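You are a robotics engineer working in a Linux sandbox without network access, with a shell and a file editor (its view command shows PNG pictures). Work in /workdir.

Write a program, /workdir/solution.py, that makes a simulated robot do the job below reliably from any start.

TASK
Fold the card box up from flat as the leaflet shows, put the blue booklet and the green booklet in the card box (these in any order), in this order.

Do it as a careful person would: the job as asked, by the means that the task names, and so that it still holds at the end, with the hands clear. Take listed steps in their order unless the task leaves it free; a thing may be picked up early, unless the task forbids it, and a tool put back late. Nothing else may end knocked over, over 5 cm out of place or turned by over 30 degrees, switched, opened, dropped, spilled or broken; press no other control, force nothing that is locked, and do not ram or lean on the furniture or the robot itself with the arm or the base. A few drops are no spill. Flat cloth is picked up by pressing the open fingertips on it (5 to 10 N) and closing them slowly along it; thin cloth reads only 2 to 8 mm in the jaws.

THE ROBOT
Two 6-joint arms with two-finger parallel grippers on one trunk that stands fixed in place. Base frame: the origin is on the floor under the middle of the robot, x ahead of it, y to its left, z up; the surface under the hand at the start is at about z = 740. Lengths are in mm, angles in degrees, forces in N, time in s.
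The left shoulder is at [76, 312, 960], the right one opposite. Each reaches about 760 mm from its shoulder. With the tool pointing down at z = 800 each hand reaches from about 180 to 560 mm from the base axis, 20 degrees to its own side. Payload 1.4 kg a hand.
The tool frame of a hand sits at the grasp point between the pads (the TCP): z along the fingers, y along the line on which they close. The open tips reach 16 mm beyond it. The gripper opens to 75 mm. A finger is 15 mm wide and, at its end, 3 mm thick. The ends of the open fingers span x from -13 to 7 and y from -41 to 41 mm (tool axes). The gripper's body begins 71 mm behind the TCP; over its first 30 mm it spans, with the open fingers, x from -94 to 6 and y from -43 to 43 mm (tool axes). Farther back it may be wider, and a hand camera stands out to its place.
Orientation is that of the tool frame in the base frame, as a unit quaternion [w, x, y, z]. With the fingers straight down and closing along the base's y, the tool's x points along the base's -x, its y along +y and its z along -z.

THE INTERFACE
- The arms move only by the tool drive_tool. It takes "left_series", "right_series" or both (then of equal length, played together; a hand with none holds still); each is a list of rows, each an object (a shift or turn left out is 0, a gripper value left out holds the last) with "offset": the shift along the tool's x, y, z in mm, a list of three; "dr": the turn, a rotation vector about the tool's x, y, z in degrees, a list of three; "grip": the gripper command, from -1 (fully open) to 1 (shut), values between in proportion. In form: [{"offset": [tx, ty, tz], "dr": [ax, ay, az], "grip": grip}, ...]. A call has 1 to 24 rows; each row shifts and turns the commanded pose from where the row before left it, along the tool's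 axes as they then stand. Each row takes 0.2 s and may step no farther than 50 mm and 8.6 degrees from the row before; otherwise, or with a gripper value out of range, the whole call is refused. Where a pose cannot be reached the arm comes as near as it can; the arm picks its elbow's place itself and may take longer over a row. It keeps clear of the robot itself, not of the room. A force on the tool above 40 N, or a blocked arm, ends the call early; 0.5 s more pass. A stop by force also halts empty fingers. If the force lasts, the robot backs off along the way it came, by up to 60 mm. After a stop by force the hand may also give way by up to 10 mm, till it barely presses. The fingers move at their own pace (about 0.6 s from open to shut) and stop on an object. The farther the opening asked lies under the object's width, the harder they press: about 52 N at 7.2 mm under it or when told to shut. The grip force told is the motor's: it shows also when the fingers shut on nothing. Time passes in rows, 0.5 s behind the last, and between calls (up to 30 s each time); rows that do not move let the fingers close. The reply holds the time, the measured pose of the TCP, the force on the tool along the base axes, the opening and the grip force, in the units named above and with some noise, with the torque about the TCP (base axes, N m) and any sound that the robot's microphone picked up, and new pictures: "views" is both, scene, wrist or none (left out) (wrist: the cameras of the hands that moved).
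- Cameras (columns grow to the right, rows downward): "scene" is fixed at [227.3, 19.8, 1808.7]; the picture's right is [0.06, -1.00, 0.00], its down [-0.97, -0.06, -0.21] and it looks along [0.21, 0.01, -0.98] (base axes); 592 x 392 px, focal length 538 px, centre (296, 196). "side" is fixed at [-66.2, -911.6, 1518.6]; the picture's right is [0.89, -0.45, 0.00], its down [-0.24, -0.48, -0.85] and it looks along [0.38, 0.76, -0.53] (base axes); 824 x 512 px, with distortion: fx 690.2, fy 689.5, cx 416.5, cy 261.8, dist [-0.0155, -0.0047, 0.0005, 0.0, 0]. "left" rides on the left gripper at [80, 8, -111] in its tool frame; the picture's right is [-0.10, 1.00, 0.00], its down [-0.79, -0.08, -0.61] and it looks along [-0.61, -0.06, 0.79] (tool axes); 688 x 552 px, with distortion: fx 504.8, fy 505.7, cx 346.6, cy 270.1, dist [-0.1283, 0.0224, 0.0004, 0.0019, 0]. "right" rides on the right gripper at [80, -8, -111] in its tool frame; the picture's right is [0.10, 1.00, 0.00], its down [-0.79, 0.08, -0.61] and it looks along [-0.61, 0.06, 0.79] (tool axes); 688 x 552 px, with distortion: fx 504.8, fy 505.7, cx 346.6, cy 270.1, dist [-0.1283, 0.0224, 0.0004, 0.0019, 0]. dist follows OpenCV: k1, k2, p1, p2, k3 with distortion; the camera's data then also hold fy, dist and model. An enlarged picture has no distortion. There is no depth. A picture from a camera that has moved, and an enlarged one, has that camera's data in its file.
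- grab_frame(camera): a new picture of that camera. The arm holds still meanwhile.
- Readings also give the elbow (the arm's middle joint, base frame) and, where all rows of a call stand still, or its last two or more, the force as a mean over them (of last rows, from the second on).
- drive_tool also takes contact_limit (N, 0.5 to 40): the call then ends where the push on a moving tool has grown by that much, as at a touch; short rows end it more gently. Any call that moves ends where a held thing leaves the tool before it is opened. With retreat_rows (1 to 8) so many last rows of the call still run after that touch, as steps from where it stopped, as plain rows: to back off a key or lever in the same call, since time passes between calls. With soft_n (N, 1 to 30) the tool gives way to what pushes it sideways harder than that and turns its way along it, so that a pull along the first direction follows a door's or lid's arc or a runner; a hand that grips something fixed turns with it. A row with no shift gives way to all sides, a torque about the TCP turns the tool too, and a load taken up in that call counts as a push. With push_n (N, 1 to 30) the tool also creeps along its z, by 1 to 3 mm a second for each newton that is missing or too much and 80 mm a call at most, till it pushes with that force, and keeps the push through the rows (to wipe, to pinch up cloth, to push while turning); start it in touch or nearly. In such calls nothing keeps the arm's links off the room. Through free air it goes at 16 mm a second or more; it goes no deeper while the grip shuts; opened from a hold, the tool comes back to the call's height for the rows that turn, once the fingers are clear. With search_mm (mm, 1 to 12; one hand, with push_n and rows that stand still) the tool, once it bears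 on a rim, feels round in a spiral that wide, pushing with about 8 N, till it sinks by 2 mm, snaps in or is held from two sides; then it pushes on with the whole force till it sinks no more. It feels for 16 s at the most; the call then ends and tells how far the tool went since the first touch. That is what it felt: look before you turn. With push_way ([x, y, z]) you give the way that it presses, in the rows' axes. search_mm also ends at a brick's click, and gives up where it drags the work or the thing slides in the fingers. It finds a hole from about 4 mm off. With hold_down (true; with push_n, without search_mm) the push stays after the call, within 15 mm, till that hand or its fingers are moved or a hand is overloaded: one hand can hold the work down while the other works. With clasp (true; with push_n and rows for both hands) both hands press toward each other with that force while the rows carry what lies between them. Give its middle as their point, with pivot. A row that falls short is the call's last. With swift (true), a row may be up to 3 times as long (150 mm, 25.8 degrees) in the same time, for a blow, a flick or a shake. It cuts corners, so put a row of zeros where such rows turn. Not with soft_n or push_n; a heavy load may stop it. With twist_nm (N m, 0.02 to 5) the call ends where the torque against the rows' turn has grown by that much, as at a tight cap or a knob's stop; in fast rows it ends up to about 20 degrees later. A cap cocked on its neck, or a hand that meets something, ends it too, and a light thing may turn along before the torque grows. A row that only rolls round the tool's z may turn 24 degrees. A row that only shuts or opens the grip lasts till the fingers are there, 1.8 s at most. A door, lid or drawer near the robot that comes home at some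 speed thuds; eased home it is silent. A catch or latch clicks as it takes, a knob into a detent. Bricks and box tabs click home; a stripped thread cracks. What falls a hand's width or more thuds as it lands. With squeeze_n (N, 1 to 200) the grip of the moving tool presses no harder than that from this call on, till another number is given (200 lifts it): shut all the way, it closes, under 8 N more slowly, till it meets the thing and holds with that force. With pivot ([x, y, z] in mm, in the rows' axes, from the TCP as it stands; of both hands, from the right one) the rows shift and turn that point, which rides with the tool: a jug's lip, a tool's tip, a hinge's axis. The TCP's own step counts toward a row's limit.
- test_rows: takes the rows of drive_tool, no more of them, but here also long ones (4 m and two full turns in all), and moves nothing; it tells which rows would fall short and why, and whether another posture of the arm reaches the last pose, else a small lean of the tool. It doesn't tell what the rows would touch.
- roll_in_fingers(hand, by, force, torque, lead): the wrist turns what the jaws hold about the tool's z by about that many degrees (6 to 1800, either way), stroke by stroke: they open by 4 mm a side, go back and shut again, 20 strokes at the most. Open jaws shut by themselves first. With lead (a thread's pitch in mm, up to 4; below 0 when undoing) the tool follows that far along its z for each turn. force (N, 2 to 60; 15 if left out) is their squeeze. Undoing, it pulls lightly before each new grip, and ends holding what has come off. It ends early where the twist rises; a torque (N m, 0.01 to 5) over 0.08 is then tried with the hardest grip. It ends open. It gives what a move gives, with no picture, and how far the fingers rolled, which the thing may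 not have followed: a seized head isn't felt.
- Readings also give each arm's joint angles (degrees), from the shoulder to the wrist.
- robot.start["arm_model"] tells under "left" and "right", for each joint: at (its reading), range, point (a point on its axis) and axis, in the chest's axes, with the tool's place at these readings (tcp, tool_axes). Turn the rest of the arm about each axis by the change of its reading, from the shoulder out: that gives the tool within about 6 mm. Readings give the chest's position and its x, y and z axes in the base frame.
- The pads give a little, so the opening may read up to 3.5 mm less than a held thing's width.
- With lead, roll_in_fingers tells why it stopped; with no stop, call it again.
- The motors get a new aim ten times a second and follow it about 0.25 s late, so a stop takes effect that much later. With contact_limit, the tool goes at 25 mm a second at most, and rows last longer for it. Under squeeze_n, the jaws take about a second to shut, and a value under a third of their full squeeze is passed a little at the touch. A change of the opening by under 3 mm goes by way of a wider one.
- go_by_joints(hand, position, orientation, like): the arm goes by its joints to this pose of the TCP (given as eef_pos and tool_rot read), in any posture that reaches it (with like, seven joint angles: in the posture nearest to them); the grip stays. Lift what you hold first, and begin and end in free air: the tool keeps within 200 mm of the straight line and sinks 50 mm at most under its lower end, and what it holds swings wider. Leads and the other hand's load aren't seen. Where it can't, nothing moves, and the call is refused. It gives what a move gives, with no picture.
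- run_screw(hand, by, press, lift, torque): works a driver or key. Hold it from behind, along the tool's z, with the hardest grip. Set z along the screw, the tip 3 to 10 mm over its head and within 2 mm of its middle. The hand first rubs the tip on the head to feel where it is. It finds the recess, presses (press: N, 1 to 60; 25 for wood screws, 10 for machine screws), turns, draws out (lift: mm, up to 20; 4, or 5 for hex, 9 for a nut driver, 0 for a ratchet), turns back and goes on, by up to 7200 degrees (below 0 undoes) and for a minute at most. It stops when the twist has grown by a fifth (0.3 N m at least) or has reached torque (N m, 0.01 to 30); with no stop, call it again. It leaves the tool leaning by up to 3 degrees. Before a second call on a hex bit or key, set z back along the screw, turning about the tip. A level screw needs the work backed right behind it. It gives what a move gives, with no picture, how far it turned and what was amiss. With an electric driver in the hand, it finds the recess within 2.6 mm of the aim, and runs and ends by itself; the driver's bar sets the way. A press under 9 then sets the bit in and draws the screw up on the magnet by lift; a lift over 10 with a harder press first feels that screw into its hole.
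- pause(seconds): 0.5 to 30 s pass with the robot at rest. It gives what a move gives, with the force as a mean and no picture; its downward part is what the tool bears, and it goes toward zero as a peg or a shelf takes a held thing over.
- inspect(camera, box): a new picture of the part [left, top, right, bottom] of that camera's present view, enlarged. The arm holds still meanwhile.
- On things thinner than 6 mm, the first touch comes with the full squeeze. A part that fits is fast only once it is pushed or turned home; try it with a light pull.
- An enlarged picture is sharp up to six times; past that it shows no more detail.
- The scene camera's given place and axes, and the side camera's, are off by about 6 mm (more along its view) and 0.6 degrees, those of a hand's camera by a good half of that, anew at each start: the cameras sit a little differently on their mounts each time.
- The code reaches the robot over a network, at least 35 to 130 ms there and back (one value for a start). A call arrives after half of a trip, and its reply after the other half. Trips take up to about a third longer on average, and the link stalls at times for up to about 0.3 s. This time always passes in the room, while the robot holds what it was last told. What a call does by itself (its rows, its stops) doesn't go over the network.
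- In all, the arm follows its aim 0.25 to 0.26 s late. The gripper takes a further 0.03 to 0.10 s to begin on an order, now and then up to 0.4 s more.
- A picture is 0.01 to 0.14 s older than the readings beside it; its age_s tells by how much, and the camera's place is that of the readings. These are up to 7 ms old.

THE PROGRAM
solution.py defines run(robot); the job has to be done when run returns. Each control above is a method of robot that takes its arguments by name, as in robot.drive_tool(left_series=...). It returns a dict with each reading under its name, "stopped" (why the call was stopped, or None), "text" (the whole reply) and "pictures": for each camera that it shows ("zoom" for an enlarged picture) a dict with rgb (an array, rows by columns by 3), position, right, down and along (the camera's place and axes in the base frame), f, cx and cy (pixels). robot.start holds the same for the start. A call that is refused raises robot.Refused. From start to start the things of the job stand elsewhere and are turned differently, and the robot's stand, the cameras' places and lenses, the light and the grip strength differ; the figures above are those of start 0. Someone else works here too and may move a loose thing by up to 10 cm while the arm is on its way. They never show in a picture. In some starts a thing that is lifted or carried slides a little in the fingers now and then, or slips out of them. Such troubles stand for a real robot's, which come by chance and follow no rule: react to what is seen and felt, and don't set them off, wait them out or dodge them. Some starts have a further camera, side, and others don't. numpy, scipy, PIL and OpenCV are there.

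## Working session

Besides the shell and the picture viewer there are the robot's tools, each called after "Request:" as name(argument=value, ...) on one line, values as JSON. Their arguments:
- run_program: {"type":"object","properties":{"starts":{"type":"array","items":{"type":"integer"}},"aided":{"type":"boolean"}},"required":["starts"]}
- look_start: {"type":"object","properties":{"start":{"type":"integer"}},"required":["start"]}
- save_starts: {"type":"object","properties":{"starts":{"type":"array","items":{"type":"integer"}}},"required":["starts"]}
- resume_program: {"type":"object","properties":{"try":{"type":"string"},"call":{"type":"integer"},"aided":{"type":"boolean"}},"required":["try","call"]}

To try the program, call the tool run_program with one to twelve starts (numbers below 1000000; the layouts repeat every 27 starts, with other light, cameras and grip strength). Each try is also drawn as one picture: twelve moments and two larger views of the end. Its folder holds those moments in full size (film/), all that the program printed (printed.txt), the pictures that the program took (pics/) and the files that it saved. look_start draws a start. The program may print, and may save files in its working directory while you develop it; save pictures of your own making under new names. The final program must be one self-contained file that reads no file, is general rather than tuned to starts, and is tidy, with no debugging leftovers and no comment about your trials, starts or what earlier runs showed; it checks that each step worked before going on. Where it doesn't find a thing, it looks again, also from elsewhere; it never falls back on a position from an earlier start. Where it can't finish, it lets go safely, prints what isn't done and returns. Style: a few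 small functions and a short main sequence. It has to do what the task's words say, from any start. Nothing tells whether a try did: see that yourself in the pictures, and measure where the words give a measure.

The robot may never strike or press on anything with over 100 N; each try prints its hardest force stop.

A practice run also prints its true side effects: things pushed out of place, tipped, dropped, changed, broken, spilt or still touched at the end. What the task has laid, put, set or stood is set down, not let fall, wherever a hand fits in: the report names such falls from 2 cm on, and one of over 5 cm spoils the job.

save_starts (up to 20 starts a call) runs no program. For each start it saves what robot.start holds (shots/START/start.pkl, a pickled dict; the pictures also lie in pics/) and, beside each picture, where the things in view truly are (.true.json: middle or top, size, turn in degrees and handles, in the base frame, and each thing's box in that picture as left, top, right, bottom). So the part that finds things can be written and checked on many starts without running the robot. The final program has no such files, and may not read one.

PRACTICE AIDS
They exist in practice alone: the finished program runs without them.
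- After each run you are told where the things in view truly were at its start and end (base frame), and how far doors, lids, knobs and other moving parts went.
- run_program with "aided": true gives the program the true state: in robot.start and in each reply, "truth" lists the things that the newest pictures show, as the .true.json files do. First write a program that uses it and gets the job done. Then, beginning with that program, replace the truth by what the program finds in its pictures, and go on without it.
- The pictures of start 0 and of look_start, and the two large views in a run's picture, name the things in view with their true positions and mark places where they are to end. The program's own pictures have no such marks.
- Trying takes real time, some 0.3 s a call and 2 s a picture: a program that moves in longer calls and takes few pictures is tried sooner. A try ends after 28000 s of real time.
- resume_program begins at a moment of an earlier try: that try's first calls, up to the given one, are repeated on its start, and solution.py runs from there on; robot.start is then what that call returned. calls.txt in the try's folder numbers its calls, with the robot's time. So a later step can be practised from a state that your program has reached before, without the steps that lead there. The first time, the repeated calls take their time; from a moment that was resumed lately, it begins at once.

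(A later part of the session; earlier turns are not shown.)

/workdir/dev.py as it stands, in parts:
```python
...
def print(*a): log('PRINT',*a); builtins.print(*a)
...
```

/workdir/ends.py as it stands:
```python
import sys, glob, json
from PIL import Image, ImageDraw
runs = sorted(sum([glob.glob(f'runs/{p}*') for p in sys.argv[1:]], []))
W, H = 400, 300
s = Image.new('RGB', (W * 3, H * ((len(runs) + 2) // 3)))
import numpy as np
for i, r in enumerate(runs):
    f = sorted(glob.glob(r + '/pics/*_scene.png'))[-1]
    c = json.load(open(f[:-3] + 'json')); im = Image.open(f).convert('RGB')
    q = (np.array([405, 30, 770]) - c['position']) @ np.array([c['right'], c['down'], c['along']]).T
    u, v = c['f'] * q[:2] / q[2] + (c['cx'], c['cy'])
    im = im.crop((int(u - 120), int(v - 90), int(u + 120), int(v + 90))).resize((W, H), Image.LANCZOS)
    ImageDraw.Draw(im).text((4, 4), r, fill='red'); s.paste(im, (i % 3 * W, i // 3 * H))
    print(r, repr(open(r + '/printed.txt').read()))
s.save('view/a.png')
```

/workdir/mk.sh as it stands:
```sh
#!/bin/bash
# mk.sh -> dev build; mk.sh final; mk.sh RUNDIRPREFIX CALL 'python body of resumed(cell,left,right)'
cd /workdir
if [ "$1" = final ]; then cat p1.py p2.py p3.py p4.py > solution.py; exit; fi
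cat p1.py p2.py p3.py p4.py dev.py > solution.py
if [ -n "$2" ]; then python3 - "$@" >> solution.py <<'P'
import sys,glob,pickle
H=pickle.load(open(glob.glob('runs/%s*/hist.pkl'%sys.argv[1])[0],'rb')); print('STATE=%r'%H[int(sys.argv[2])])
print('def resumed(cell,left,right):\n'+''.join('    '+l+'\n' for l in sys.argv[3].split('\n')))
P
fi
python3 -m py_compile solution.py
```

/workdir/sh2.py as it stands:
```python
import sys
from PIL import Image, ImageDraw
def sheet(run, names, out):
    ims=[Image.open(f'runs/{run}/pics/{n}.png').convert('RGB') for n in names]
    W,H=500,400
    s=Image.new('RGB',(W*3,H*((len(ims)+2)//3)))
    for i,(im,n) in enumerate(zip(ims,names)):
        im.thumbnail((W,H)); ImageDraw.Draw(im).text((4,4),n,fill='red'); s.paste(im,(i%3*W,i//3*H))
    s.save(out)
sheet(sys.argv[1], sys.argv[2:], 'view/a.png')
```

Request:
run_program(starts=[8109,8110,8111,8112,8113,8114])

```text
start 8109: the program ran to its end; ended at 399 s after 250 calls; force stops 0; side effects: none; picture: runs/088_start8109/film.png
truly, at the start (base frame, mm): card box middle [421.0, 20.0, 753.0], turned -90.0 degrees; blue booklet middle [419.0, 357.0, 763.0], turned 74.0 degrees; card box inside top [425.0, 20.0, 755.0], turned -90.0 degrees; green booklet middle [367.0, -311.0, 763.0], turned 91.0 degrees; card box left front ear middle [336.0, 137.0, 753.0], turned to 0.0 degrees (shut 90.0, open 0.0); card box left wall top middle [420.0, 165.0, 753.0], turned to 0.0 degrees (shut 90.0, open 0.0); card box left outer wall middle [420.0, 137.0, 753.0], turned to 0.0 degrees (shut 90.0, open 0.0); card box left inner wall middle [420.0, 191.0, 753.0], turned to 0.0 degrees (shut 90.0, open 0.0); card box front wall middle [335.0, 20.0, 753.0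], turned to 0.0 degrees (shut 90.0, open 0.0); blue work board middle [411.0, 20.0, 746.0], turned -90.0 degrees; card box left back ear middle [505.0, 137.0, 753.0], turned to 0.0 degrees (shut 90.0, open 0.0); card box back wall middle [506.0, 20.0, 753.0], turned to 0.0 degrees (shut 90.0, open 0.0); card box right front ear middle [336.0, -97.0, 753.0], turned to 0.0 degrees (shut 90.0, open 0.0); card box right outer wall middle [421.0, -98.0, 753.0], turned to 0.0 degrees (shut 90.0, open 0.0); card box right inner wall middle [421.0, -152.0, 753.0], turned to 0.0 degrees (shut 90.0, open 0.0); card box right wall top middle [421.0, -125.0, 753.0], turned to 0.0 degrees (shut 90.0, open 0.0)
truly, at the end (base frame, mm): card box middle [378.0, 21.0, 753.0], turned -89.0 degrees; blue booklet middle [381.0, 59.0, 766.0], turned 91.0 degrees; card box inside top [382.0, 21.0, 755.0], turned -89.0 degrees; green booklet middle [379.0, -13.0, 766.0], turned 90.0 degrees; blue paste cloth middle [582.0, -620.0, 767.0], its own corners [[644.0, -620.0, 755.0], [602.0, -696.0, 746.0], [651.0, -654.0, 746.0], [542.0, -529.0, 741.0]], 20% lying open; card box left wall top middle [377.0, 111.0, 802.0], turned to 80.1 degrees (shut 90.0, open 0.0); card box left front ear middle [343.0, 111.0, 776.0], turned to 89.5 degrees (shut 90.0, open 0.0); card box left outer wall middle [377.0, 114.0, 778.0], turned to 89.5 degrees (shut 90.0, open 0.0); card box left inner wall middle [377.0, 107.0, 779.0], turned to 98.9 degrees (shut 90.0, open 0.0); card box left back ear middle [412.0, 111.0, 777.0], turned to 89.5 degrees (shut 90.0, open 0.0); card box right wall top middle [380.0, -69.0, 802.0], turned to 80.4 degrees (shut 90.0, open 0.0)
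truly, parts that move: card box left front ear turns from 90 (shut) to 0 (open) degrees: 0 at the start, 0 to 157.7 on the way, 89.5 at the end; card box left wall top turns from 90 (shut) to 0 (open) degrees: 0 at the start, 0 to 99.2 on the way, 80.1 at the end; card box left outer wall turns from 90 (shut) to 0 (open) degrees: 0 at the start, 0 to 90.6 on the way, 89.5 at the end; card box left inner wall turns from 90 (shut) to 0 (open) degrees: 0 at the start, 0 to 110.1 on the way, 98.9 at the end; card box front wall turns from 90 (shut) to 0 (open) degrees: 0 at the start, 0 to 94.1 on the way, 89.7 at the end; card box left back ear turns from 90 (shut) to 0 (open) degrees: 0 at the start, -38.9 to 157.3 on the way, 89.5 at the end; card box back wall turns from 90 (shut) to 0 (open) degrees: 0 at the start, 0 to 151.8 on the way, 89.4 at the end; card box right front ear turns from 90 (shut) to 0 (open) degrees: 0 at the start, 0 to 156.7 on the way, 89.5 at the end

start 8110: the program ran to its end; ended at 390 s after 257 calls; force stops 0; side effects: none; picture: runs/088_start8110/film.png
truly, at the start (base frame, mm): card box middle [462.0, 23.0, 753.0], turned -90.0 degrees; blue booklet middle [504.0, 341.0, 763.0], turned -124.0 degrees; card box inside top [466.0, 23.0, 755.0], turned -90.0 degrees; green booklet middle [402.0, -260.0, 763.0], turned 87.0 degrees; card box left front ear middle [378.0, 140.0, 753.0], turned to 0.0 degrees (shut 90.0, open 0.0); card box front wall middle [376.0, 23.0, 753.0], turned to 0.0 degrees (shut 90.0, open 0.0); card box left outer wall middle [462.0, 140.0, 753.0], turned to 0.0 degrees (shut 90.0, open 0.0); card box left wall top middle [462.0, 168.0, 753.0], turned to 0.0 degrees (shut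 90.0, open 0.0); card box left inner wall middle [462.0, 195.0, 753.0], turned to 0.0 degrees (shut 90.0, open 0.0); card box right front ear middle [378.0, -94.0, 753.0], turned to 0.0 degrees (shut 90.0, open 0.0); blue work board middle [452.0, 23.0, 746.0], turned -90.0 degrees; card box right outer wall middle [462.0, -95.0, 753.0], turned to 0.0 degrees (shut 90.0, open 0.0); card box right wall top middle [462.0, -122.0, 753.0], turned to 0.0 degrees (shut 90.0, open 0.0); card box left back ear middle [546.0, 140.0, 753.0], turned to 0.0 degrees (shut 90.0, open 0.0); card box right inner wall middle [462.0, -149.0, 753.0], turned to 0.0 degrees (shut 90.0, open 0.0); card box back wall middle [548.0, 23.0, 753.0], turned to 0.0 degrees (shut 90.0, open 0.0)
truly, at the end (base frame, mm): card box middle [384.0, 8.0, 753.0], turned -89.0 degrees; blue booklet middle [387.0, 45.0, 766.0], turned -90.0 degrees; card box inside top [388.0, 8.0, 755.0], turned -89.0 degrees; green booklet middle [387.0, -31.0, 766.0], turned 90.0 degrees; card box right wall top middle [385.0, -83.0, 802.0], turned to 80.6 degrees (shut 90.0, open 0.0); blue paste cloth middle [632.0, -620.0, 767.0], its own corners [[693.0, -620.0, 755.0], [652.0, -696.0, 746.0], [701.0, -654.0, 746.0], [592.0, -529.0, 741.0]], 20% lying open; card box right front ear middle [349.0, -83.0, 777.0], turned to 89.5 degrees (shut 90.0, open 0.0); card box right outer wall middle [385.0, -86.0, 778.0], turned to 89.5 degrees (shut 90.0, open 0.0); card box left wall top middle [383.0, 98.0, 802.0], turned to 80.6 degrees (shut 90.0, open 0.0); card box left front ear middle [348.0, 97.0, 777.0], turned to 89.5 degrees (shut 90.0, open 0.0)
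truly, parts that move: card box left front ear turns from 90 (shut) to 0 (open) degrees: 0 at the start, 0 to 154.9 on the way, 89.5 at the end; card box front wall turns from 90 (shut) to 0 (open) degrees: 0 at the start, 0 to 93 on the way, 88.7 at the end; card box left outer wall turns from 90 (shut) to 0 (open) degrees: 0 at the start, 0 to 90.6 on the way, 89.5 at the end; card box left wall top turns from 90 (shut) to 0 (open) degrees: 0 at the start, 0 to 99.9 on the way, 80.6 at the end; card box left inner wall turns from 90 (shut) to 0 (open) degrees: 0 at the start, 0 to 111 on the way, 98.5 at the end; card box right front ear turns from 90 (shut) to 0 (open) degrees: 0 at the start, 0 to 157 on the way, 89.5 at the end; card box right outer wall turns from 90 (shut) to 0 (open) degrees: 0 at the start, 0 to 90.6 on the way, 89.5 at the end; card box right wall top turns from 90 (shut) to 0 (open) degrees: 0 at the start, 0 to 99.8 on the way, 80.6 at the end

start 8111: the program ran to its end; ended at 388 s after 250 calls; force stops 0; side effects: none; picture: runs/088_start8111/film.png
truly, at the start (base frame, mm): card box middle [419.0, 9.0, 753.0], turned -90.0 degrees; blue booklet middle [484.0, 273.0, 763.0], turned 151.0 degrees; card box inside top [423.0, 9.0, 755.0], turned -90.0 degrees; green booklet middle [436.0, -246.0, 763.0], turned -66.0 degrees; card box left front ear middle [334.0, 126.0, 753.0], turned to 0.0 degrees (shut 90.0, open 0.0); card box front wall middle [333.0, 9.0, 753.0], turned to 0.0 degrees (shut 90.0, open 0.0); card box left outer wall middle [418.0, 127.0, 753.0], turned to 0.0 degrees (shut 90.0, open 0.0); card box left wall top middle [418.0, 154.0, 753.0], turned to 0.0 degrees (shut 90.0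, open 0.0); blue work board middle [409.0, 9.0, 746.0], turned -90.0 degrees; card box left inner wall middle [418.0, 181.0, 753.0], turned to 0.0 degrees (shut 90.0, open 0.0); card box right front ear middle [335.0, -108.0, 753.0], turned to 0.0 degrees (shut 90.0, open 0.0); card box left back ear middle [502.0, 127.0, 753.0], turned to 0.0 degrees (shut 90.0, open 0.0); card box right outer wall middle [419.0, -108.0, 753.0], turned to 0.0 degrees (shut 90.0, open 0.0); card box back wall middle [504.0, 10.0, 753.0], turned to 0.0 degrees (shut 90.0, open 0.0); card box right wall top middle [419.0, -135.0, 753.0], turned to 0.0 degrees (shut 90.0, open 0.0); card box right inner wall middle [419.0, -162.0, 753.0], turned to 0.0 degrees (shut 90.0, open 0.0)
truly, at the end (base frame, mm): card box middle [365.0, 15.0, 753.0], turned -87.0 degrees; blue booklet middle [367.0, 54.0, 766.0], turned 94.0 degrees; card box inside top [369.0, 15.0, 755.0], turned -87.0 degrees; green booklet middle [372.0, -18.0, 766.0], turned -87.0 degrees; blue paste cloth middle [582.0, -620.0, 767.0], its own corners [[643.0, -620.0, 755.0], [602.0, -696.0, 746.0], [651.0, -654.0, 746.0], [542.0, -529.0, 741.0]], 20% lying open; card box left wall top middle [361.0, 105.0, 802.0], turned to 80.8 degrees (shut 90.0, open 0.0); card box left front ear middle [326.0, 103.0, 776.0], turned to 89.5 degrees (shut 90.0, open 0.0); card box left outer wall middle [361.0, 108.0, 778.0], turned to 89.5 degrees (shut 90.0, open 0.0); card box left inner wall middle [361.0, 101.0, 779.0], turned to 98.3 degrees (shut 90.0, open 0.0); card box left back ear middle [396.0, 107.0, 777.0], turned to 89.5 degrees (shut 90.0, open 0.0)
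truly, parts that move: card box left front ear turns from 90 (shut) to 0 (open) degrees: 0 at the start, 0 to 157 on the way, 89.5 at the end; card box front wall turns from 90 (shut) to 0 (open) degrees: 0 at the start, 0 to 94.4 on the way, 90.1 at the end; card box left outer wall turns from 90 (shut) to 0 (open) degrees: 0 at the start, 0 to 90.6 on the way, 89.5 at the end; card box left wall top turns from 90 (shut) to 0 (open) degrees: 0 at the start, 0 to 100 on the way, 80.8 at the end; card box left inner wall turns from 90 (shut) to 0 (open) degrees: 0 at the start, 0 to 111 on the way, 98.3 at the end; card box right front ear turns from 90 (shut) to 0 (open) degrees: 0 at the start, 0 to 159.5 on the way, 89.5 at the end; card box left back ear turns from 90 (shut) to 0 (open) degrees: 0 at the start, -41.7 to 157.7 on the way, 89.5 at the end; card box right outer wall turns from 90 (shut) to 0 (open) degrees: 0 at the start, 0 to 90.6 on the way, 89.5 at the end

start 8112: the program ran to its end; ended at 421 s after 268 calls; force stops 0; side effects: none; picture: runs/088_start8112/film.png
truly, at the start (base frame, mm): card box middle [416.0, 41.0, 753.0], turned -90.0 degrees; blue booklet middle [439.0, 364.0, 763.0], turned -132.0 degrees; card box inside top [420.0, 41.0, 755.0], turned -90.0 degrees; green booklet middle [310.0, -243.0, 763.0], turned 154.0 degrees; card box right front ear middle [331.0, -75.0, 753.0], turned to 0.0 degrees (shut 90.0, open 0.0); card box right wall top middle [415.0, -104.0, 753.0], turned to 0.0 degrees (shut 90.0, open 0.0); card box right inner wall middle [415.0, -131.0, 753.0], turned to 0.0 degrees (shut 90.0, open 0.0); card box right outer wall middle [416.0, -77.0, 753.0], turned to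 0.0 degrees (shut 90.0, open 0.0); card box front wall middle [331.0, 41.0, 753.0], turned to 0.0 degrees (shut 90.0, open 0.0); blue work board middle [406.0, 41.0, 746.0], turned -90.0 degrees; card box right back ear middle [500.0, -76.0, 753.0], turned to 0.0 degrees (shut 90.0, open 0.0); card box back wall middle [502.0, 40.0, 753.0], turned to 0.0 degrees (shut 90.0, open 0.0); card box left front ear middle [332.0, 158.0, 753.0], turned to 0.0 degrees (shut 90.0, open 0.0); card box left outer wall middle [417.0, 158.0, 753.0], turned to 0.0 degrees (shut 90.0, open 0.0); card box left wall top middle [417.0, 186.0, 753.0], turned to 0.0 degrees (shut 90.0, open 0.0); card box left back ear middle [501.0, 157.0, 753.0], turned to 0.0 degrees (shut 90.0, open 0.0)
truly, at the end (base frame, mm): card box middle [399.0, 39.0, 753.0], turned -90.0 degrees; blue booklet middle [402.0, 77.0, 766.0], turned -90.0 degrees; card box inside top [403.0, 39.0, 755.0], turned -90.0 degrees; green booklet middle [400.0, 5.0, 766.0], turned 90.0 degrees; blue paste cloth middle [582.0, -620.0, 767.0], its own corners [[644.0, -620.0, 755.0], [602.0, -696.0, 746.0], [651.0, -654.0, 746.0], [542.0, -529.0, 741.0]], 20% lying open; card box left wall top middle [399.0, 129.0, 802.0], turned to 80.5 degrees (shut 90.0, open 0.0); card box left front ear middle [364.0, 129.0, 777.0], turned to 89.5 degrees (shut 90.0, open 0.0); card box left outer wall middle [399.0, 132.0, 778.0], turned to 89.5 degrees (shut 90.0, open 0.0); card box left inner wall middle [399.0, 125.0, 779.0], turned to 98.5 degrees (shut 90.0, open 0.0); card box left back ear middle [434.0, 129.0, 777.0], turned to 89.5 degrees (shut 90.0, open 0.0)
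truly, parts that move: card box right front ear turns from 90 (shut) to 0 (open) degrees: 0 at the start, 0 to 157.8 on the way, 89.5 at the end; card box right wall top turns from 90 (shut) to 0 (open) degrees: 0 at the start, 0 to 99.9 on the way, 79.8 at the end; card box right inner wall turns from 90 (shut) to 0 (open) degrees: 0 at the start, 0 to 111 on the way, 99.2 at the end; card box right outer wall turns from 90 (shut) to 0 (open) degrees: 0 at the start, 0 to 90.6 on the way, 89.5 at the end; card box front wall turns from 90 (shut) to 0 (open) degrees: 0 at the start, 0 to 94.2 on the way, 89.2 at the end; card box right back ear turns from 90 (shut) to 0 (open) degrees: 0 at the start, -40.2 to 160.1 on the way, 89.5 at the end; card box back wall turns from 90 (shut) to 0 (open) degrees: 0 at the start, 0 to 152.2 on the way, 88.5 at the end; card box left front ear turns from 90 (shut) to 0 (open) degrees: 0 at the start, 0 to 158.5 on the way, 89.5 at the end
Trying to put the green booklet in: something is in the way

start 8113: the program ran to its end; ended at 391 s after 251 calls; force stops 0; side effects: none; picture: runs/088_start8113/film.png
truly, at the start (base frame, mm): card box middle [421.0, 71.0, 753.0], turned -90.0 degrees; blue booklet middle [431.0, 440.0, 759.0], turned -136.0 degrees; card box inside top [425.0, 71.0, 755.0], turned -90.0 degrees; green booklet middle [343.0, -250.0, 763.0], turned -110.0 degrees; card box left front ear middle [336.0, 187.0, 753.0], turned to 0.0 degrees (shut 90.0, open 0.0); card box right front ear middle [337.0, -47.0, 753.0], turned to 0.0 degrees (shut 90.0, open 0.0); card box left inner wall middle [420.0, 242.0, 753.0], turned to 0.0 degrees (shut 90.0, open 0.0); card box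 left wall top middle [420.0, 215.0, 753.0], turned to 0.0 degrees (shut 90.0, open 0.0); card box left outer wall middle [420.0, 188.0, 753.0], turned to 0.0 degrees (shut 90.0, open 0.0); card box front wall middle [335.0, 70.0, 753.0], turned to 0.0 degrees (shut 90.0, open 0.0); card box right outer wall middle [421.0, -47.0, 753.0], turned to 0.0 degrees (shut 90.0, open 0.0); card box right wall top middle [421.0, -74.0, 753.0], turned to 0.0 degrees (shut 90.0, open 0.0); card box right inner wall middle [421.0, -101.0, 753.0], turned to 0.0 degrees (shut 90.0, open 0.0); blue work board middle [411.0, 71.0, 746.0], turned -90.0 degrees; card box left back ear middle [504.0, 188.0, 753.0], turned to 0.0 degrees (shut 90.0, open 0.0); card box right back ear middle [505.0, -46.0, 753.0], turned to 0.0 degrees (shut 90.0, open 0.0)
truly, at the end (base frame, mm): card box middle [379.0, 61.0, 753.0], turned -88.0 degrees; blue booklet middle [383.0, 96.0, 766.0], turned -89.0 degrees; card box inside top [383.0, 61.0, 755.0], turned -88.0 degrees; green booklet middle [383.0, 23.0, 766.0], turned -89.0 degrees; blue paste cloth middle [582.0, -570.0, 767.0], its own corners [[644.0, -570.0, 755.0], [602.0, -646.0, 746.0], [651.0, -604.0, 746.0], [542.0, -479.0, 741.0]], 20% lying open; card box left wall top middle [376.0, 151.0, 802.0], turned to 80.9 degrees (shut 90.0, open 0.0); card box left front ear middle [341.0, 150.0, 776.0], turned to 89.5 degrees (shut 90.0, open 0.0); card box left outer wall middle [376.0, 154.0, 778.0], turned to 89.5 degrees (shut 90.0, open 0.0); card box left inner wall middle [376.0, 147.0, 779.0], turned to 98.2 degrees (shut 90.0, open 0.0); card box left back ear middle [411.0, 152.0, 777.0], turned to 89.5 degrees (shut 90.0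, open 0.0)
truly, parts that move: card box left front ear turns from 90 (shut) to 0 (open) degrees: 0 at the start, 0 to 158.9 on the way, 89.5 at the end; card box right front ear turns from 90 (shut) to 0 (open) degrees: 0 at the start, 0 to 160.1 on the way, 89.5 at the end; card box left inner wall turns from 90 (shut) to 0 (open) degrees: 0 at the start, 0 to 109.6 on the way, 98.2 at the end; card box left wall top turns from 90 (shut) to 0 (open) degrees: 0 at the start, 0 to 98.9 on the way, 80.9 at the end; card box left outer wall turns from 90 (shut) to 0 (open) degrees: 0 at the start, 0 to 90.6 on the way, 89.5 at the end; card box front wall turns from 90 (shut) to 0 (open) degrees: 0 at the start, 0 to 92.9 on the way, 89.9 at the end; card box right outer wall turns from 90 (shut) to 0 (open) degrees: 0 at the start, 0 to 90.6 on the way, 89.4 at the end; card box right wall top turns from 90 (shut) to 0 (open) degrees: 0 at the start, 0 to 99.9 on the way, 81.8 at the end

start 8114: the program ran to its end; ended at 640 s after 425 calls; force stops 0; side effects: none; picture: runs/088_start8114/film.png
truly, at the start (base frame, mm): card box middle [417.0, 10.0, 753.0], turned -91.0 degrees; blue booklet middle [483.0, 354.0, 762.0], turned 148.0 degrees; card box inside top [421.0, 10.0, 755.0], turned -91.0 degrees; green booklet middle [421.0, -287.0, 763.0], turned -85.0 degrees; card box left front ear middle [335.0, 128.0, 753.0], turned to 0.0 degrees (shut 90.0, open 0.0); card box left outer wall middle [419.0, 128.0, 753.0], turned to 0.0 degrees (shut 90.0, open 0.0); card box front wall middle [332.0, 12.0, 753.0], turned to -0.0 degrees (shut 90.0, open 0.0); card box left wall top middle [419.0, 155.0, 753.0], turned to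 0.0 degrees (shut 90.0, open 0.0); card box left inner wall middle [420.0, 182.0, 753.0], turned to 0.0 degrees (shut 90.0, open 0.0); blue work board middle [407.0, 10.0, 746.0], turned -91.0 degrees; card box right front ear middle [331.0, -105.0, 753.0], turned to 0.0 degrees (shut 90.0, open 0.0); card box left back ear middle [503.0, 126.0, 753.0], turned to 0.0 degrees (shut 90.0, open 0.0); card box back wall middle [503.0, 9.0, 753.0], turned to -0.0 degrees (shut 90.0, open 0.0); card box right outer wall middle [416.0, -107.0, 753.0], turned to 0.0 degrees (shut 90.0, open 0.0); card box right wall top middle [415.0, -135.0, 753.0], turned to 0.0 degrees (shut 90.0, open 0.0); card box right inner wall middle [415.0, -161.0, 753.0], turned to 0.0 degrees (shut 90.0, open 0.0)
truly, at the end (base frame, mm): card box middle [396.0, -1.0, 753.0], turned -90.0 degrees; blue booklet middle [484.0, 358.0, 762.0], turned 148.0 degrees; card box inside top [400.0, -1.0, 755.0], turned -90.0 degrees; green booklet middle [421.0, -287.0, 763.0], turned -85.0 degrees; blue paste cloth middle [582.0, -620.0, 767.0], its own corners [[643.0, -620.0, 755.0], [602.0, -696.0, 746.0], [651.0, -654.0, 746.0], [542.0, -529.0, 741.0]], 20% lying open; card box left wall top middle [396.0, 89.0, 802.0], turned to 79.9 degrees (shut 90.0, open 0.0); card box left front ear middle [359.0, 89.0, 779.0], turned to 89.5 degrees (shut 90.0, open 0.0); card box left outer wall middle [396.0, 93.0, 778.0], turned to 89.5 degrees (shut 90.0, open 0.0); card box left inner wall middle [396.0, 86.0, 779.0], turned to 99.1 degrees (shut 90.0, open 0.0); card box left back ear middle [431.0, 89.0, 777.0], turned to 89.5 degrees (shut 90.0, open 0.0); card box right inner wall middle [396.0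, -98.0, 801.0], turned to 63.2 degrees (shut 90.0, open 0.0); card box right outer wall middle [396.0, -109.0, 773.0], turned to 52.2 degrees (shut 90.0, open 0.0)
truly, parts that move: card box left front ear turns from 90 (shut) to 0 (open) degrees: 0 at the start, 0 to 157.4 on the way, 89.5 at the end; card box left outer wall turns from 90 (shut) to 0 (open) degrees: 0 at the start, 0 to 90.6 on the way, 89.5 at the end; card box front wall turns from 90 (shut) to 0 (open) degrees: -0 at the start, -0 to 93.7 on the way, 83.9 at the end; card box left wall top turns from 90 (shut) to 0 (open) degrees: 0 at the start, 0 to 99.1 on the way, 79.9 at the end; card box left inner wall turns from 90 (shut) to 0 (open) degrees: 0 at the start, 0 to 110.8 on the way, 99.1 at the end; card box right front ear turns from 90 (shut) to 0 (open) degrees: 0 at the start, 0 to 158.7 on the way, 87.6 at the end; card box left back ear turns from 90 (shut) to 0 (open) degrees: 0 at the start, -20.9 to 156.5 on the way, 89.5 at the end; card box back wall turns from 90 (shut) to 0 (open) degrees: -0 at the start, -0 to 145.9 on the way, 88.8 at the end
Trying to close the right end: its tabs have not clicked
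Trying to close the right end: the end wall is not in the jaws
Trying to close the right end: the end wall is not in the jaws
Trying to close the right end: the end wall is not in the jaws
Trying to close the right end: the end wall is not in the jaws
Trying to close the right end: the end wall is not in the jaws
Not done: close the right end, put the blue booklet in, put the green booklet in
```

```bash
cd /workdir && python3 ends.py 088
```

```text
runs/088_start8109 ''
runs/088_start8110 ''
runs/088_start8111 ''
runs/088_start8112 'Trying to put the green booklet in: something is in the way\n'
runs/088_start8113 ''
runs/088_start8114 'Trying to close the right end: its tabs have not clicked\nTrying to close the right end: the end wall is not in the jaws\nTrying to close the right end: the end wall is not in the jaws\nTrying to close the right end: the end wall is not in the jaws\nTrying to close the right end: the end wall is not in the jaws\nTrying to close the right end: the end wall is not in the jaws\nNot done: close the right end, put the blue booklet in, put the green booklet in\n'
```

View /workdir/view/a.png

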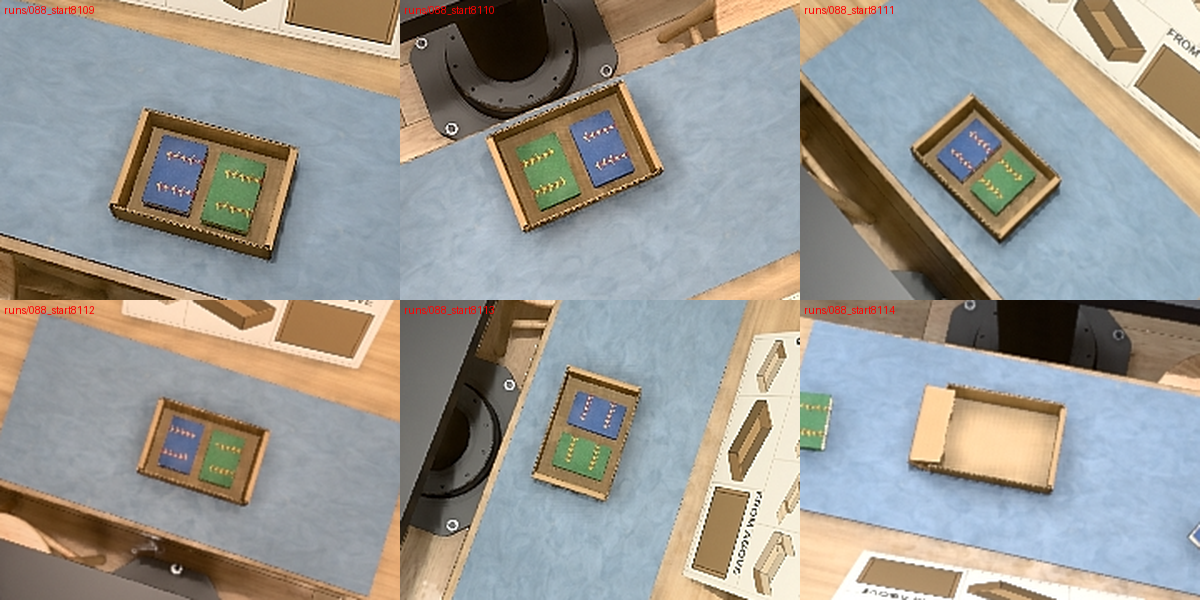

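```bash
cd /workdir; grep -E "lay_bookl:(3|5|9) .*op(5[7-9]|6)" runs/06[2-8]*/log.txt runs/074*/log.txt | cut -c6-75 | awk '{print $1,$2,$(NF-3),$NF}' | cut -d/ -f1 | sort | uniq -c | tr '\n' ' '; ./mk.sh
```

```text
      3 062_start1       2 062_start24       2 062_start25       2 062_start6       3 066_start5       3 068_start14       3 074_start131 
```

Request:
run_program(starts=[8114], aided=true)

```text
start 8114: the program ran to its end; ended at 378 s after 249 calls; force stops 0; side effects: none; picture: runs/089_start8114/film.png
truly, at the start (base frame, mm): card box middle [417.0, 10.0, 753.0], turned -91.0 degrees; blue booklet middle [483.0, 354.0, 762.0], turned 148.0 degrees; card box inside top [421.0, 10.0, 755.0], turned -91.0 degrees; green booklet middle [421.0, -287.0, 763.0], turned -85.0 degrees; card box left front ear middle [335.0, 128.0, 753.0], turned to 0.0 degrees (shut 90.0, open 0.0); card box left outer wall middle [419.0, 128.0, 753.0], turned to 0.0 degrees (shut 90.0, open 0.0); card box front wall middle [332.0, 12.0, 753.0], turned to -0.0 degrees (shut 90.0, open 0.0); card box left wall top middle [419.0, 155.0, 753.0], turned to 0.0 degrees (shut 90.0, open 0.0); card box left inner wall middle [420.0, 182.0, 753.0], turned to 0.0 degrees (shut 90.0, open 0.0); blue work board middle [407.0, 10.0, 746.0], turned -91.0 degrees; card box right front ear middle [331.0, -105.0, 753.0], turned to 0.0 degrees (shut 90.0, open 0.0); card box left back ear middle [503.0, 126.0, 753.0], turned to 0.0 degrees (shut 90.0, open 0.0); card box back wall middle [503.0, 9.0, 753.0], turned to -0.0 degrees (shut 90.0, open 0.0); card box right outer wall middle [416.0, -107.0, 753.0], turned to 0.0 degrees (shut 90.0, open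 0.0); card box right wall top middle [415.0, -135.0, 753.0], turned to 0.0 degrees (shut 90.0, open 0.0); card box right inner wall middle [415.0, -161.0, 753.0], turned to 0.0 degrees (shut 90.0, open 0.0)
truly, at the end (base frame, mm): card box middle [392.0, 4.0, 753.0], turned -89.0 degrees; blue booklet middle [394.0, 41.0, 766.0], turned 90.0 degrees; card box inside top [396.0, 4.0, 755.0], turned -89.0 degrees; green booklet middle [400.0, -32.0, 766.0], turned -89.0 degrees; blue paste cloth middle [582.0, -620.0, 767.0], its own corners [[643.0, -620.0, 755.0], [602.0, -696.0, 746.0], [651.0, -654.0, 746.0], [542.0, -529.0, 741.0]], 20% lying open; card box left wall top middle [390.0, 94.0, 802.0], turned to 80.3 degrees (shut 90.0, open 0.0); card box left front ear middle [355.0, 94.0, 776.0], turned to 89.5 degrees (shut 90.0, open 0.0); card box left outer wall middle [390.0, 98.0, 778.0], turned to 89.5 degrees (shut 90.0, open 0.0); card box left inner wall middle [390.0, 91.0, 779.0], turned to 98.7 degrees (shut 90.0, open 0.0); card box left back ear middle [426.0, 95.0, 778.0], turned to 89.5 degrees (shut 90.0, open 0.0)
truly, parts that move: card box left front ear turns from 90 (shut) to 0 (open) degrees: 0 at the start, 0 to 156.6 on the way, 89.5 at the end; card box left outer wall turns from 90 (shut) to 0 (open) degrees: 0 at the start, -0.4 to 90.6 on the way, 89.5 at the end; card box front wall turns from 90 (shut) to 0 (open) degrees: -0 at the start, -0 to 93.9 on the way, 89.6 at the end; card box left wall top turns from 90 (shut) to 0 (open) degrees: 0 at the start, 0 to 99.4 on the way, 80.3 at the end; card box left inner wall turns from 90 (shut) to 0 (open) degrees: 0 at the start, 0 to 110.7 on the way, 98.7 at the end; card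 box right front ear turns from 90 (shut) to 0 (open) degrees: 0 at the start, 0 to 159 on the way, 89.5 at the end; card box left back ear turns from 90 (shut) to 0 (open) degrees: 0 at the start, -13.8 to 157.1 on the way, 89.5 at the end; card box back wall turns from 90 (shut) to 0 (open) degrees: -0 at the start, -0 to 143.1 on the way, 86.8 at the end
```

```bash
cd /workdir && r=$(ls -d runs/*_start8114 | tail -1); echo $r; grep -n -E "PRINT|END|click" $r/log.txt | cut -c1-100
```

```text
runs/089_start8114
112:   NOTE 136 heard: click, click
167:   NOTE 191 heard: click, click
223:END 249  [2 37 13] [8 -36 13]
```

```bash
cd /workdir && ./mk.sh final; ls runs/088_start8114/pics | grep png | sed 's/.png//' | tr '\n' ' '; echo; sed -n '/NOTE 136/,/NOTE 191/p' runs/089_start8114/log.txt | sed 's/box\[/[/' | cut -c1-105 | tail -42
```

```text
000_left 000_right 000_scene 000_side 003_scene 006_right 010_right 014_right 018_right 021_right 028_scene 031_left 035_left 039_left 043_left 046_left 053_scene 057_left 070_right 090_left 117_left 123_left 139_left 177_left 186_right 202_right 256_scene 260_left 268_right 299_scene 303_left 311_right 342_scene 346_left 354_right 385_scene 389_left 397_right 428_scene 432_left 440_right 
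150 steady:5 l [-63 34 22] e [0 2 -1] op2.2  [-1.8 -2.7 0.6]
151 steady:5 l [-63 35 22] e [-1 1 -1] op2.2  [-1.8 -2.7 0.6]
152 look:6 r [1 163 132] e [1 -2 2] op30.3  [-1.8 -2.7 0.6]
153 look:7 r op75.0  [-1.8 -2.7 0.6]
155 FIT n [103]  [385 23 1] [-2.1 1.5 1.2]
155 HINGE right back ear -3 / -0.5
155 HINGE right front ear -3 / 0.0
156 fold_ear:13 r [99 112 23] e [0 0 3] op55.7  [-2.1 1.5 1.2]
157 fold_ear:14 r [58 66 22] e [-2 4 0] op55.7 rbe128 [-2.1 1.5 1.2]
158 fold_ear:15 r op15.0 rbe156 [-2.1 1.5 1.2]
160 fold_ear:17 r [48 63 76] e [-2 1 -4] op45.0 rbe87 [-2.1 1.5 1.2]
161 fold_ear:13 r [-83 123 23] e [6 0 3] op56.2  [-2.1 1.5 1.2]
162 fold_ear:14 r [-59 65 22] e [1 3 0] op56.2 rfe131 [-1.1 2.5 1.2]
163 fold_ear:15 r op14.8 rfe159 [-1.1 2.5 1.2]
165 fold_ear:17 r [-50 64 76] e [0 2 -4] op44.9 rfe88 [-1.1 2.5 1.2]
166 look:6 r [-2 165 130] e [-2 0 0] op44.9  [-1.1 2.5 1.2]
167 look:7 r op75.1  [-1.1 2.5 1.2]
169 FIT n [131]  [384.2 23.2 1.7] [-0.3 2.4 0.6]
169 HINGE right back ear 87 / 87.0
169 HINGE right front ear 87 / 88.5
170 sweep_fla:2 r [-25 170 120] e [0 0 0] op75.1  [-0.3 2.4 0.6]
171 sweep_fla:3 r [-23 217 38] e [2 1 2] op0.0  [-0.3 2.4 0.6]
172 sweep_fla:4 l [-72 41 77] e [-2 2 -4] op2.2 fw83 [-7.3 5.4 0.6] t17
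173 sweep_fla:6 r [-25 180 25] e [0 0 -3] op0.0  [-7.3 5.4 0.6] t17
174 sweep_fla:7 l [-68 39 22] e [-4 0 -1] op2.2 row18 rwt7 riw6 [-5.3 1.4 -0.4]
174 sweep_fla:7 r [-24 172 29] e [1 -1 0] op0.0  [-5.3 1.4 -0.4]
175 steady:5 l [-68 40 21] e [-4 1 0] op2.2  [-5.3 1.4 -0.4]
176 sweep_fla:11 r [-24 135 71] e [1 0 -1] op0.0 row54 [-5.3 0.3 -0.4]
177 sweep_fla:14 r [-25 133 74] e [0 -2 2] op49.6 row58 rwt5 riw4 [-5.3 0.3 -0.4]
178 sweep_fla:15 r [-26 94 83] e [-1 -2 0] op49.6 row85 rbe89 [-5.3 0.3 -0.4]
179 steady:5 l [-66 39 21] e [-4 -1 0] op2.2 fw89 liw98 [-5.3 0.3 -0.4]
180 sweep_fla:19 r [-26 79 81] e [-1 1 -1] op49.6 row90 rwt13 riw10 [-5.3 1 -0.4]
181 sweep_fla:19 r [-26 66 73] e [-1 1 2] op49.9 rwt35 riw13 [-5.3 0.9 -0.4]
182 crease_fl:5 r [-25 93 36] e [0 -3 3] op42.0 rwt48 [-5.3 0.8 -0.4]
183 crease_fl:5 r [-25 92 36] e [0 -4 3] op34.1 rwt54 riw11 [-4.3 0.9 -0.4]
184 crease_fl:5 r [-25 92 33] e [0 -4 0] op27.8 rwt69 riw9 [-4.3 0.7 -0.4]
185 crease_fl:5 r [-25 94 26] e [0 -2 -4] op24.3 rwt99 riw11 [-4.3 0.7 -0.4]
187 roll_flap:5 r [-27 93 28] e [-2 -3 2] op38.0 riw14 [-4.3 0.7 -0.4]
188 roll_flap:7 r [-26 82 31] e [-1 -1 5] op24.3 riw56 [-4.3 0.7 -0.4]
189 roll_flap:8 r [-24 82 30] e [1 -5 4] op25.8  [-4.3 0.7 -0.4]
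190 roll_flap:9 r op8.8 rwt74 riw105 [-4.3 0.7 -0.4]
   NOTE 191 heard: click, click
```

```bash
cd /workdir && python3 sh2.py 088_start8114 177_left 186_right 202_right 256_scene 260_left 268_right; sed -n 168,214p runs/088_start8114/calls.txt | awk '{printf "%s:%s:%s ", $1,$2,substr($4,1,2)}'; ls runs/088_start8114/film | tr '\n' ' '
```

```text
168:275.9:go 169:276.9:dr 170:277.9:pa 171:278.0:gr 172:279.4:go 173:281.6:dr 174:283.4:dr 175:284.8:dr 176:287.1:dr 177:288.1:dr 178:289.9:dr 179:291.3:dr 180:292.7:dr 181:293.5:dr 182:294.4:dr 183:295.6:dr 184:296.6:dr 185:297.6:dr 186:298.8:dr 187:300.1:dr 188:301.3:dr 189:303.9:pa 190:306.1:dr 191:307.9:dr 192:308.9:dr 193:309.7:dr 194:312.6:dr 195:313.6:dr 196:314.9:dr 197:315.9:dr 198:318.1:dr 199:320.1:dr 200:321.2:go 201:322.2:dr 202:323.6:dr 203:325.0:dr 204:326.4:dr 205:327.4:dr 206:329.4:dr 207:330.3:go 208:331.2:dr 209:332.6:dr 210:334.0:dr 211:335.5:dr 212:336.5:dr 213:338.5:dr 214:339.9:dr 00_0s.png 01_38s.png 02_58s.png 03_93s.png 04_136s.png 05_176s.png 06_244s.png 07_304s.png 08_407s.png 09_523s.png 10_582s.png 11_640s.png 
```

View /workdir/view/a.png

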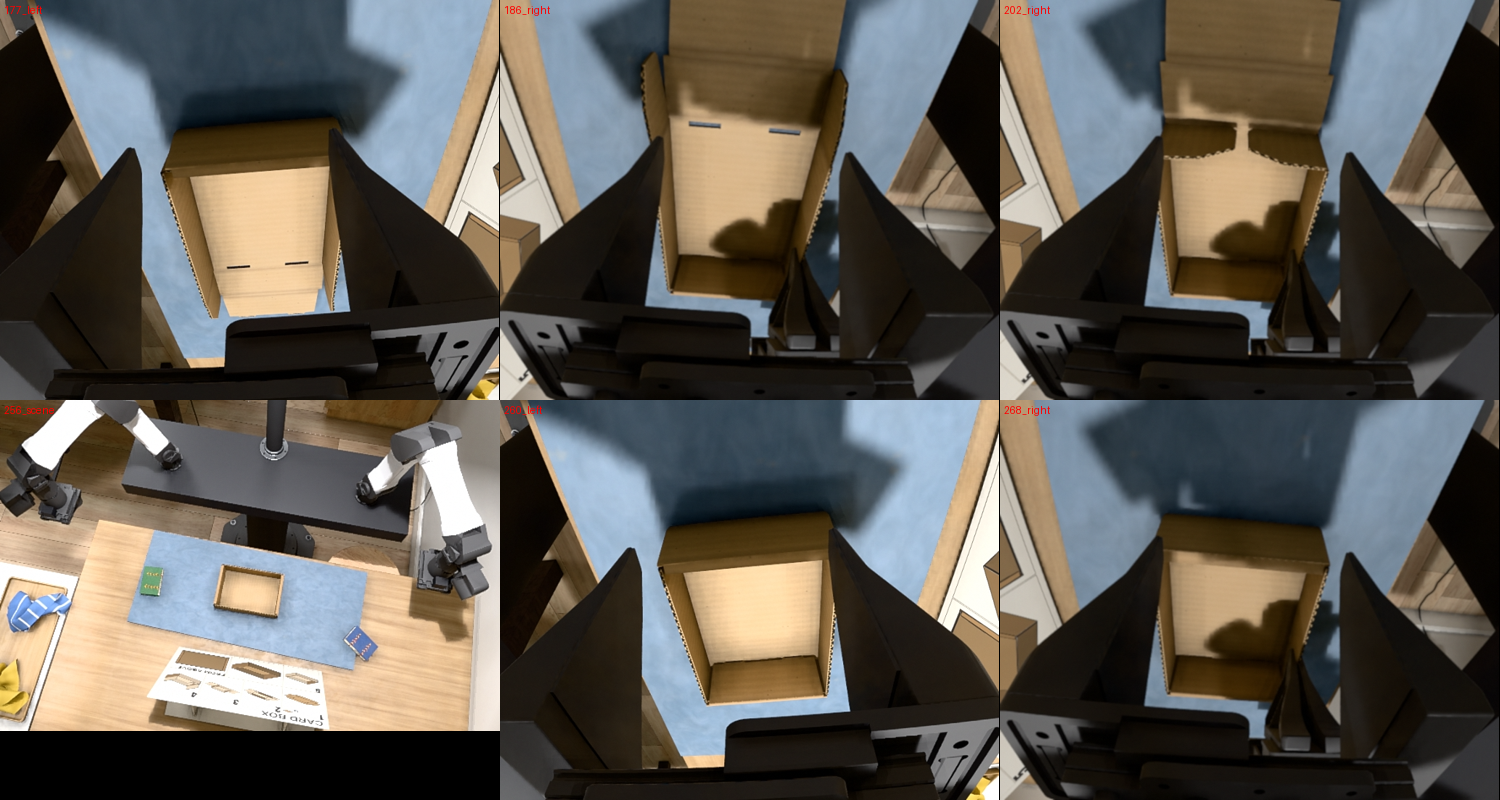

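```bash
cd /workdir; cat > solution.py <<'E'
def run(robot):
    print([l for l in robot.start['text'].split('\n') if 'heard' in l or 'stop' in l])
    r = robot.grab_frame(camera='scene')
    for t in r['truth']:
        if 'right' in t['name'] or t['name'] == 'card box': print(t['name'], t.get('centre'), t.get('now'), t.get('tilt'))
    robot.inspect(camera='right', box=[150, 50, 550, 370])
E
```

```text
(no output)
```

Request:
resume_program(try="088_start8114", call=213, aided=true)

```text
start 8114: the program ran to its end; ended at 339 s after 2 calls; force stops 0; side effects: order box front is still touched; picture: runs/090_start8114/film.png
truly, at the start (base frame, mm): card box middle [417.0, 10.0, 753.0], turned -91.0 degrees; blue booklet middle [483.0, 354.0, 762.0], turned 148.0 degrees; card box inside top [421.0, 10.0, 755.0], turned -91.0 degrees; green booklet middle [421.0, -287.0, 763.0], turned -85.0 degrees; card box left front ear middle [335.0, 128.0, 753.0], turned to 0.0 degrees (shut 90.0, open 0.0); card box left outer wall middle [419.0, 128.0, 753.0], turned to 0.0 degrees (shut 90.0, open 0.0); card box front wall middle [332.0, 12.0, 753.0], turned to -0.0 degrees (shut 90.0, open 0.0); card box left wall top middle [419.0, 155.0, 753.0], turned to 0.0 degrees (shut 90.0, open 0.0); card box left inner wall middle [420.0, 182.0, 753.0], turned to 0.0 degrees (shut 90.0, open 0.0); blue work board middle [407.0, 10.0, 746.0], turned -91.0 degrees; card box right front ear middle [331.0, -105.0, 753.0], turned to 0.0 degrees (shut 90.0, open 0.0); card box left back ear middle [503.0, 126.0, 753.0], turned to 0.0 degrees (shut 90.0, open 0.0); card box back wall middle [503.0, 9.0, 753.0], turned to -0.0 degrees (shut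 90.0, open 0.0); card box right outer wall middle [416.0, -107.0, 753.0], turned to 0.0 degrees (shut 90.0, open 0.0); card box right wall top middle [415.0, -135.0, 753.0], turned to 0.0 degrees (shut 90.0, open 0.0); card box right inner wall middle [415.0, -161.0, 753.0], turned to 0.0 degrees (shut 90.0, open 0.0)
truly, at the end (base frame, mm): card box middle [398.0, 11.0, 754.0], turned -88.0 degrees; blue booklet middle [483.0, 356.0, 762.0], turned 148.0 degrees; card box inside top [402.0, 12.0, 755.0], turned -88.0 degrees; green booklet middle [421.0, -287.0, 763.0], turned -85.0 degrees; card box front wall middle [336.0, 10.0, 778.0], turned to 88.8 degrees (shut 90.0, open 0.0); card box left front ear middle [361.0, 101.0, 777.0], turned to 89.5 degrees (shut 90.0, open 0.0); card box right wall top middle [401.0, -79.0, 803.0], turned to 70.3 degrees (shut 90.0, open 0.0); card box left inner wall middle [396.0, 98.0, 779.0], turned to 99.3 degrees (shut 90.0, open 0.0); card box left wall top middle [396.0, 102.0, 802.0], turned to 79.7 degrees (shut 90.0, open 0.0); card box right inner wall middle [401.0, -74.0, 780.0], turned to 106.2 degrees (shut 90.0, open 0.0); card box left outer wall middle [396.0, 105.0, 778.0], turned to 89.5 degrees (shut 90.0, open 0.0); card box right back ear middle [436.0, -78.0, 777.0], turned to 89.5 degrees (shut 90.0, open 0.0); card box right outer wall middle [401.0, -82.0, 778.0], turned to 89.5 degrees (shut 90.0, open 0.0); blue work board middle [407.0, 10.0, 746.0], turned -91.0 degrees; card box right front ear middle [366.0, -80.0, 777.0], turned to 89.5 degrees (shut 90.0, open 0.0); card box left back ear middle [431.0, 102.0, 777.0], turned to 89.5 degrees (shut 90.0, open 0.0)
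truly, parts that move: card box left front ear turns from 90 (shut) to 0 (open) degrees: 0 at the start, 0 to 157.4 on the way, 89.5 at the end; card box left outer wall turns from 90 (shut) to 0 (open) degrees: 0 at the start, 0 to 90.6 on the way, 89.5 at the end; card box front wall turns from 90 (shut) to 0 (open) degrees: -0 at the start, -0 to 93.7 on the way, 88.8 at the end; card box left wall top turns from 90 (shut) to 0 (open) degrees: 0 at the start, 0 to 99.1 on the way, 79.7 at the end; card box left inner wall turns from 90 (shut) to 0 (open) degrees: 0 at the start, 0 to 110.8 on the way, 99.3 at the end; card box right front ear turns from 90 (shut) to 0 (open) degrees: 0 at the start, 0 to 158.7 on the way, 89.5 at the end; card box left back ear turns from 90 (shut) to 0 (open) degrees: 0 at the start, -20.9 to 156.5 on the way, 89.5 at the end; card box back wall turns from 90 (shut) to 0 (open) degrees: -0 at the start, -0 to 145.9 on the way, 88.5 at the end
[]
card box [398.0, 11.0, 754.0] None 0
card box right wall top [401.0, -79.0, 803.0] 70.3 None
card box right inner wall [401.0, -74.0, 780.0] 106.2 None
card box right back ear [436.0, -78.0, 777.0] 89.5 None
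card box right outer wall [401.0, -82.0, 778.0] 89.5 None
card box right front ear [366.0, -80.0, 777.0] 89.5 None
```

```bash
cd /workdir; cat > solution.py <<'E'
def run(robot):
    s = robot.start
    print([l for l in s['text'].split('\n') if 'heard' in l or 'stop' in l], *[s[h + k] for h in ('right', 'left') for k in ('_eef_pos', '_tool_rot', '_opening', '_contact_force')], s['right_finger_force'])
    r = robot.grab_frame(camera='scene')
    r = robot.grab_frame(camera='right')
E
```

```text
(no output)
```

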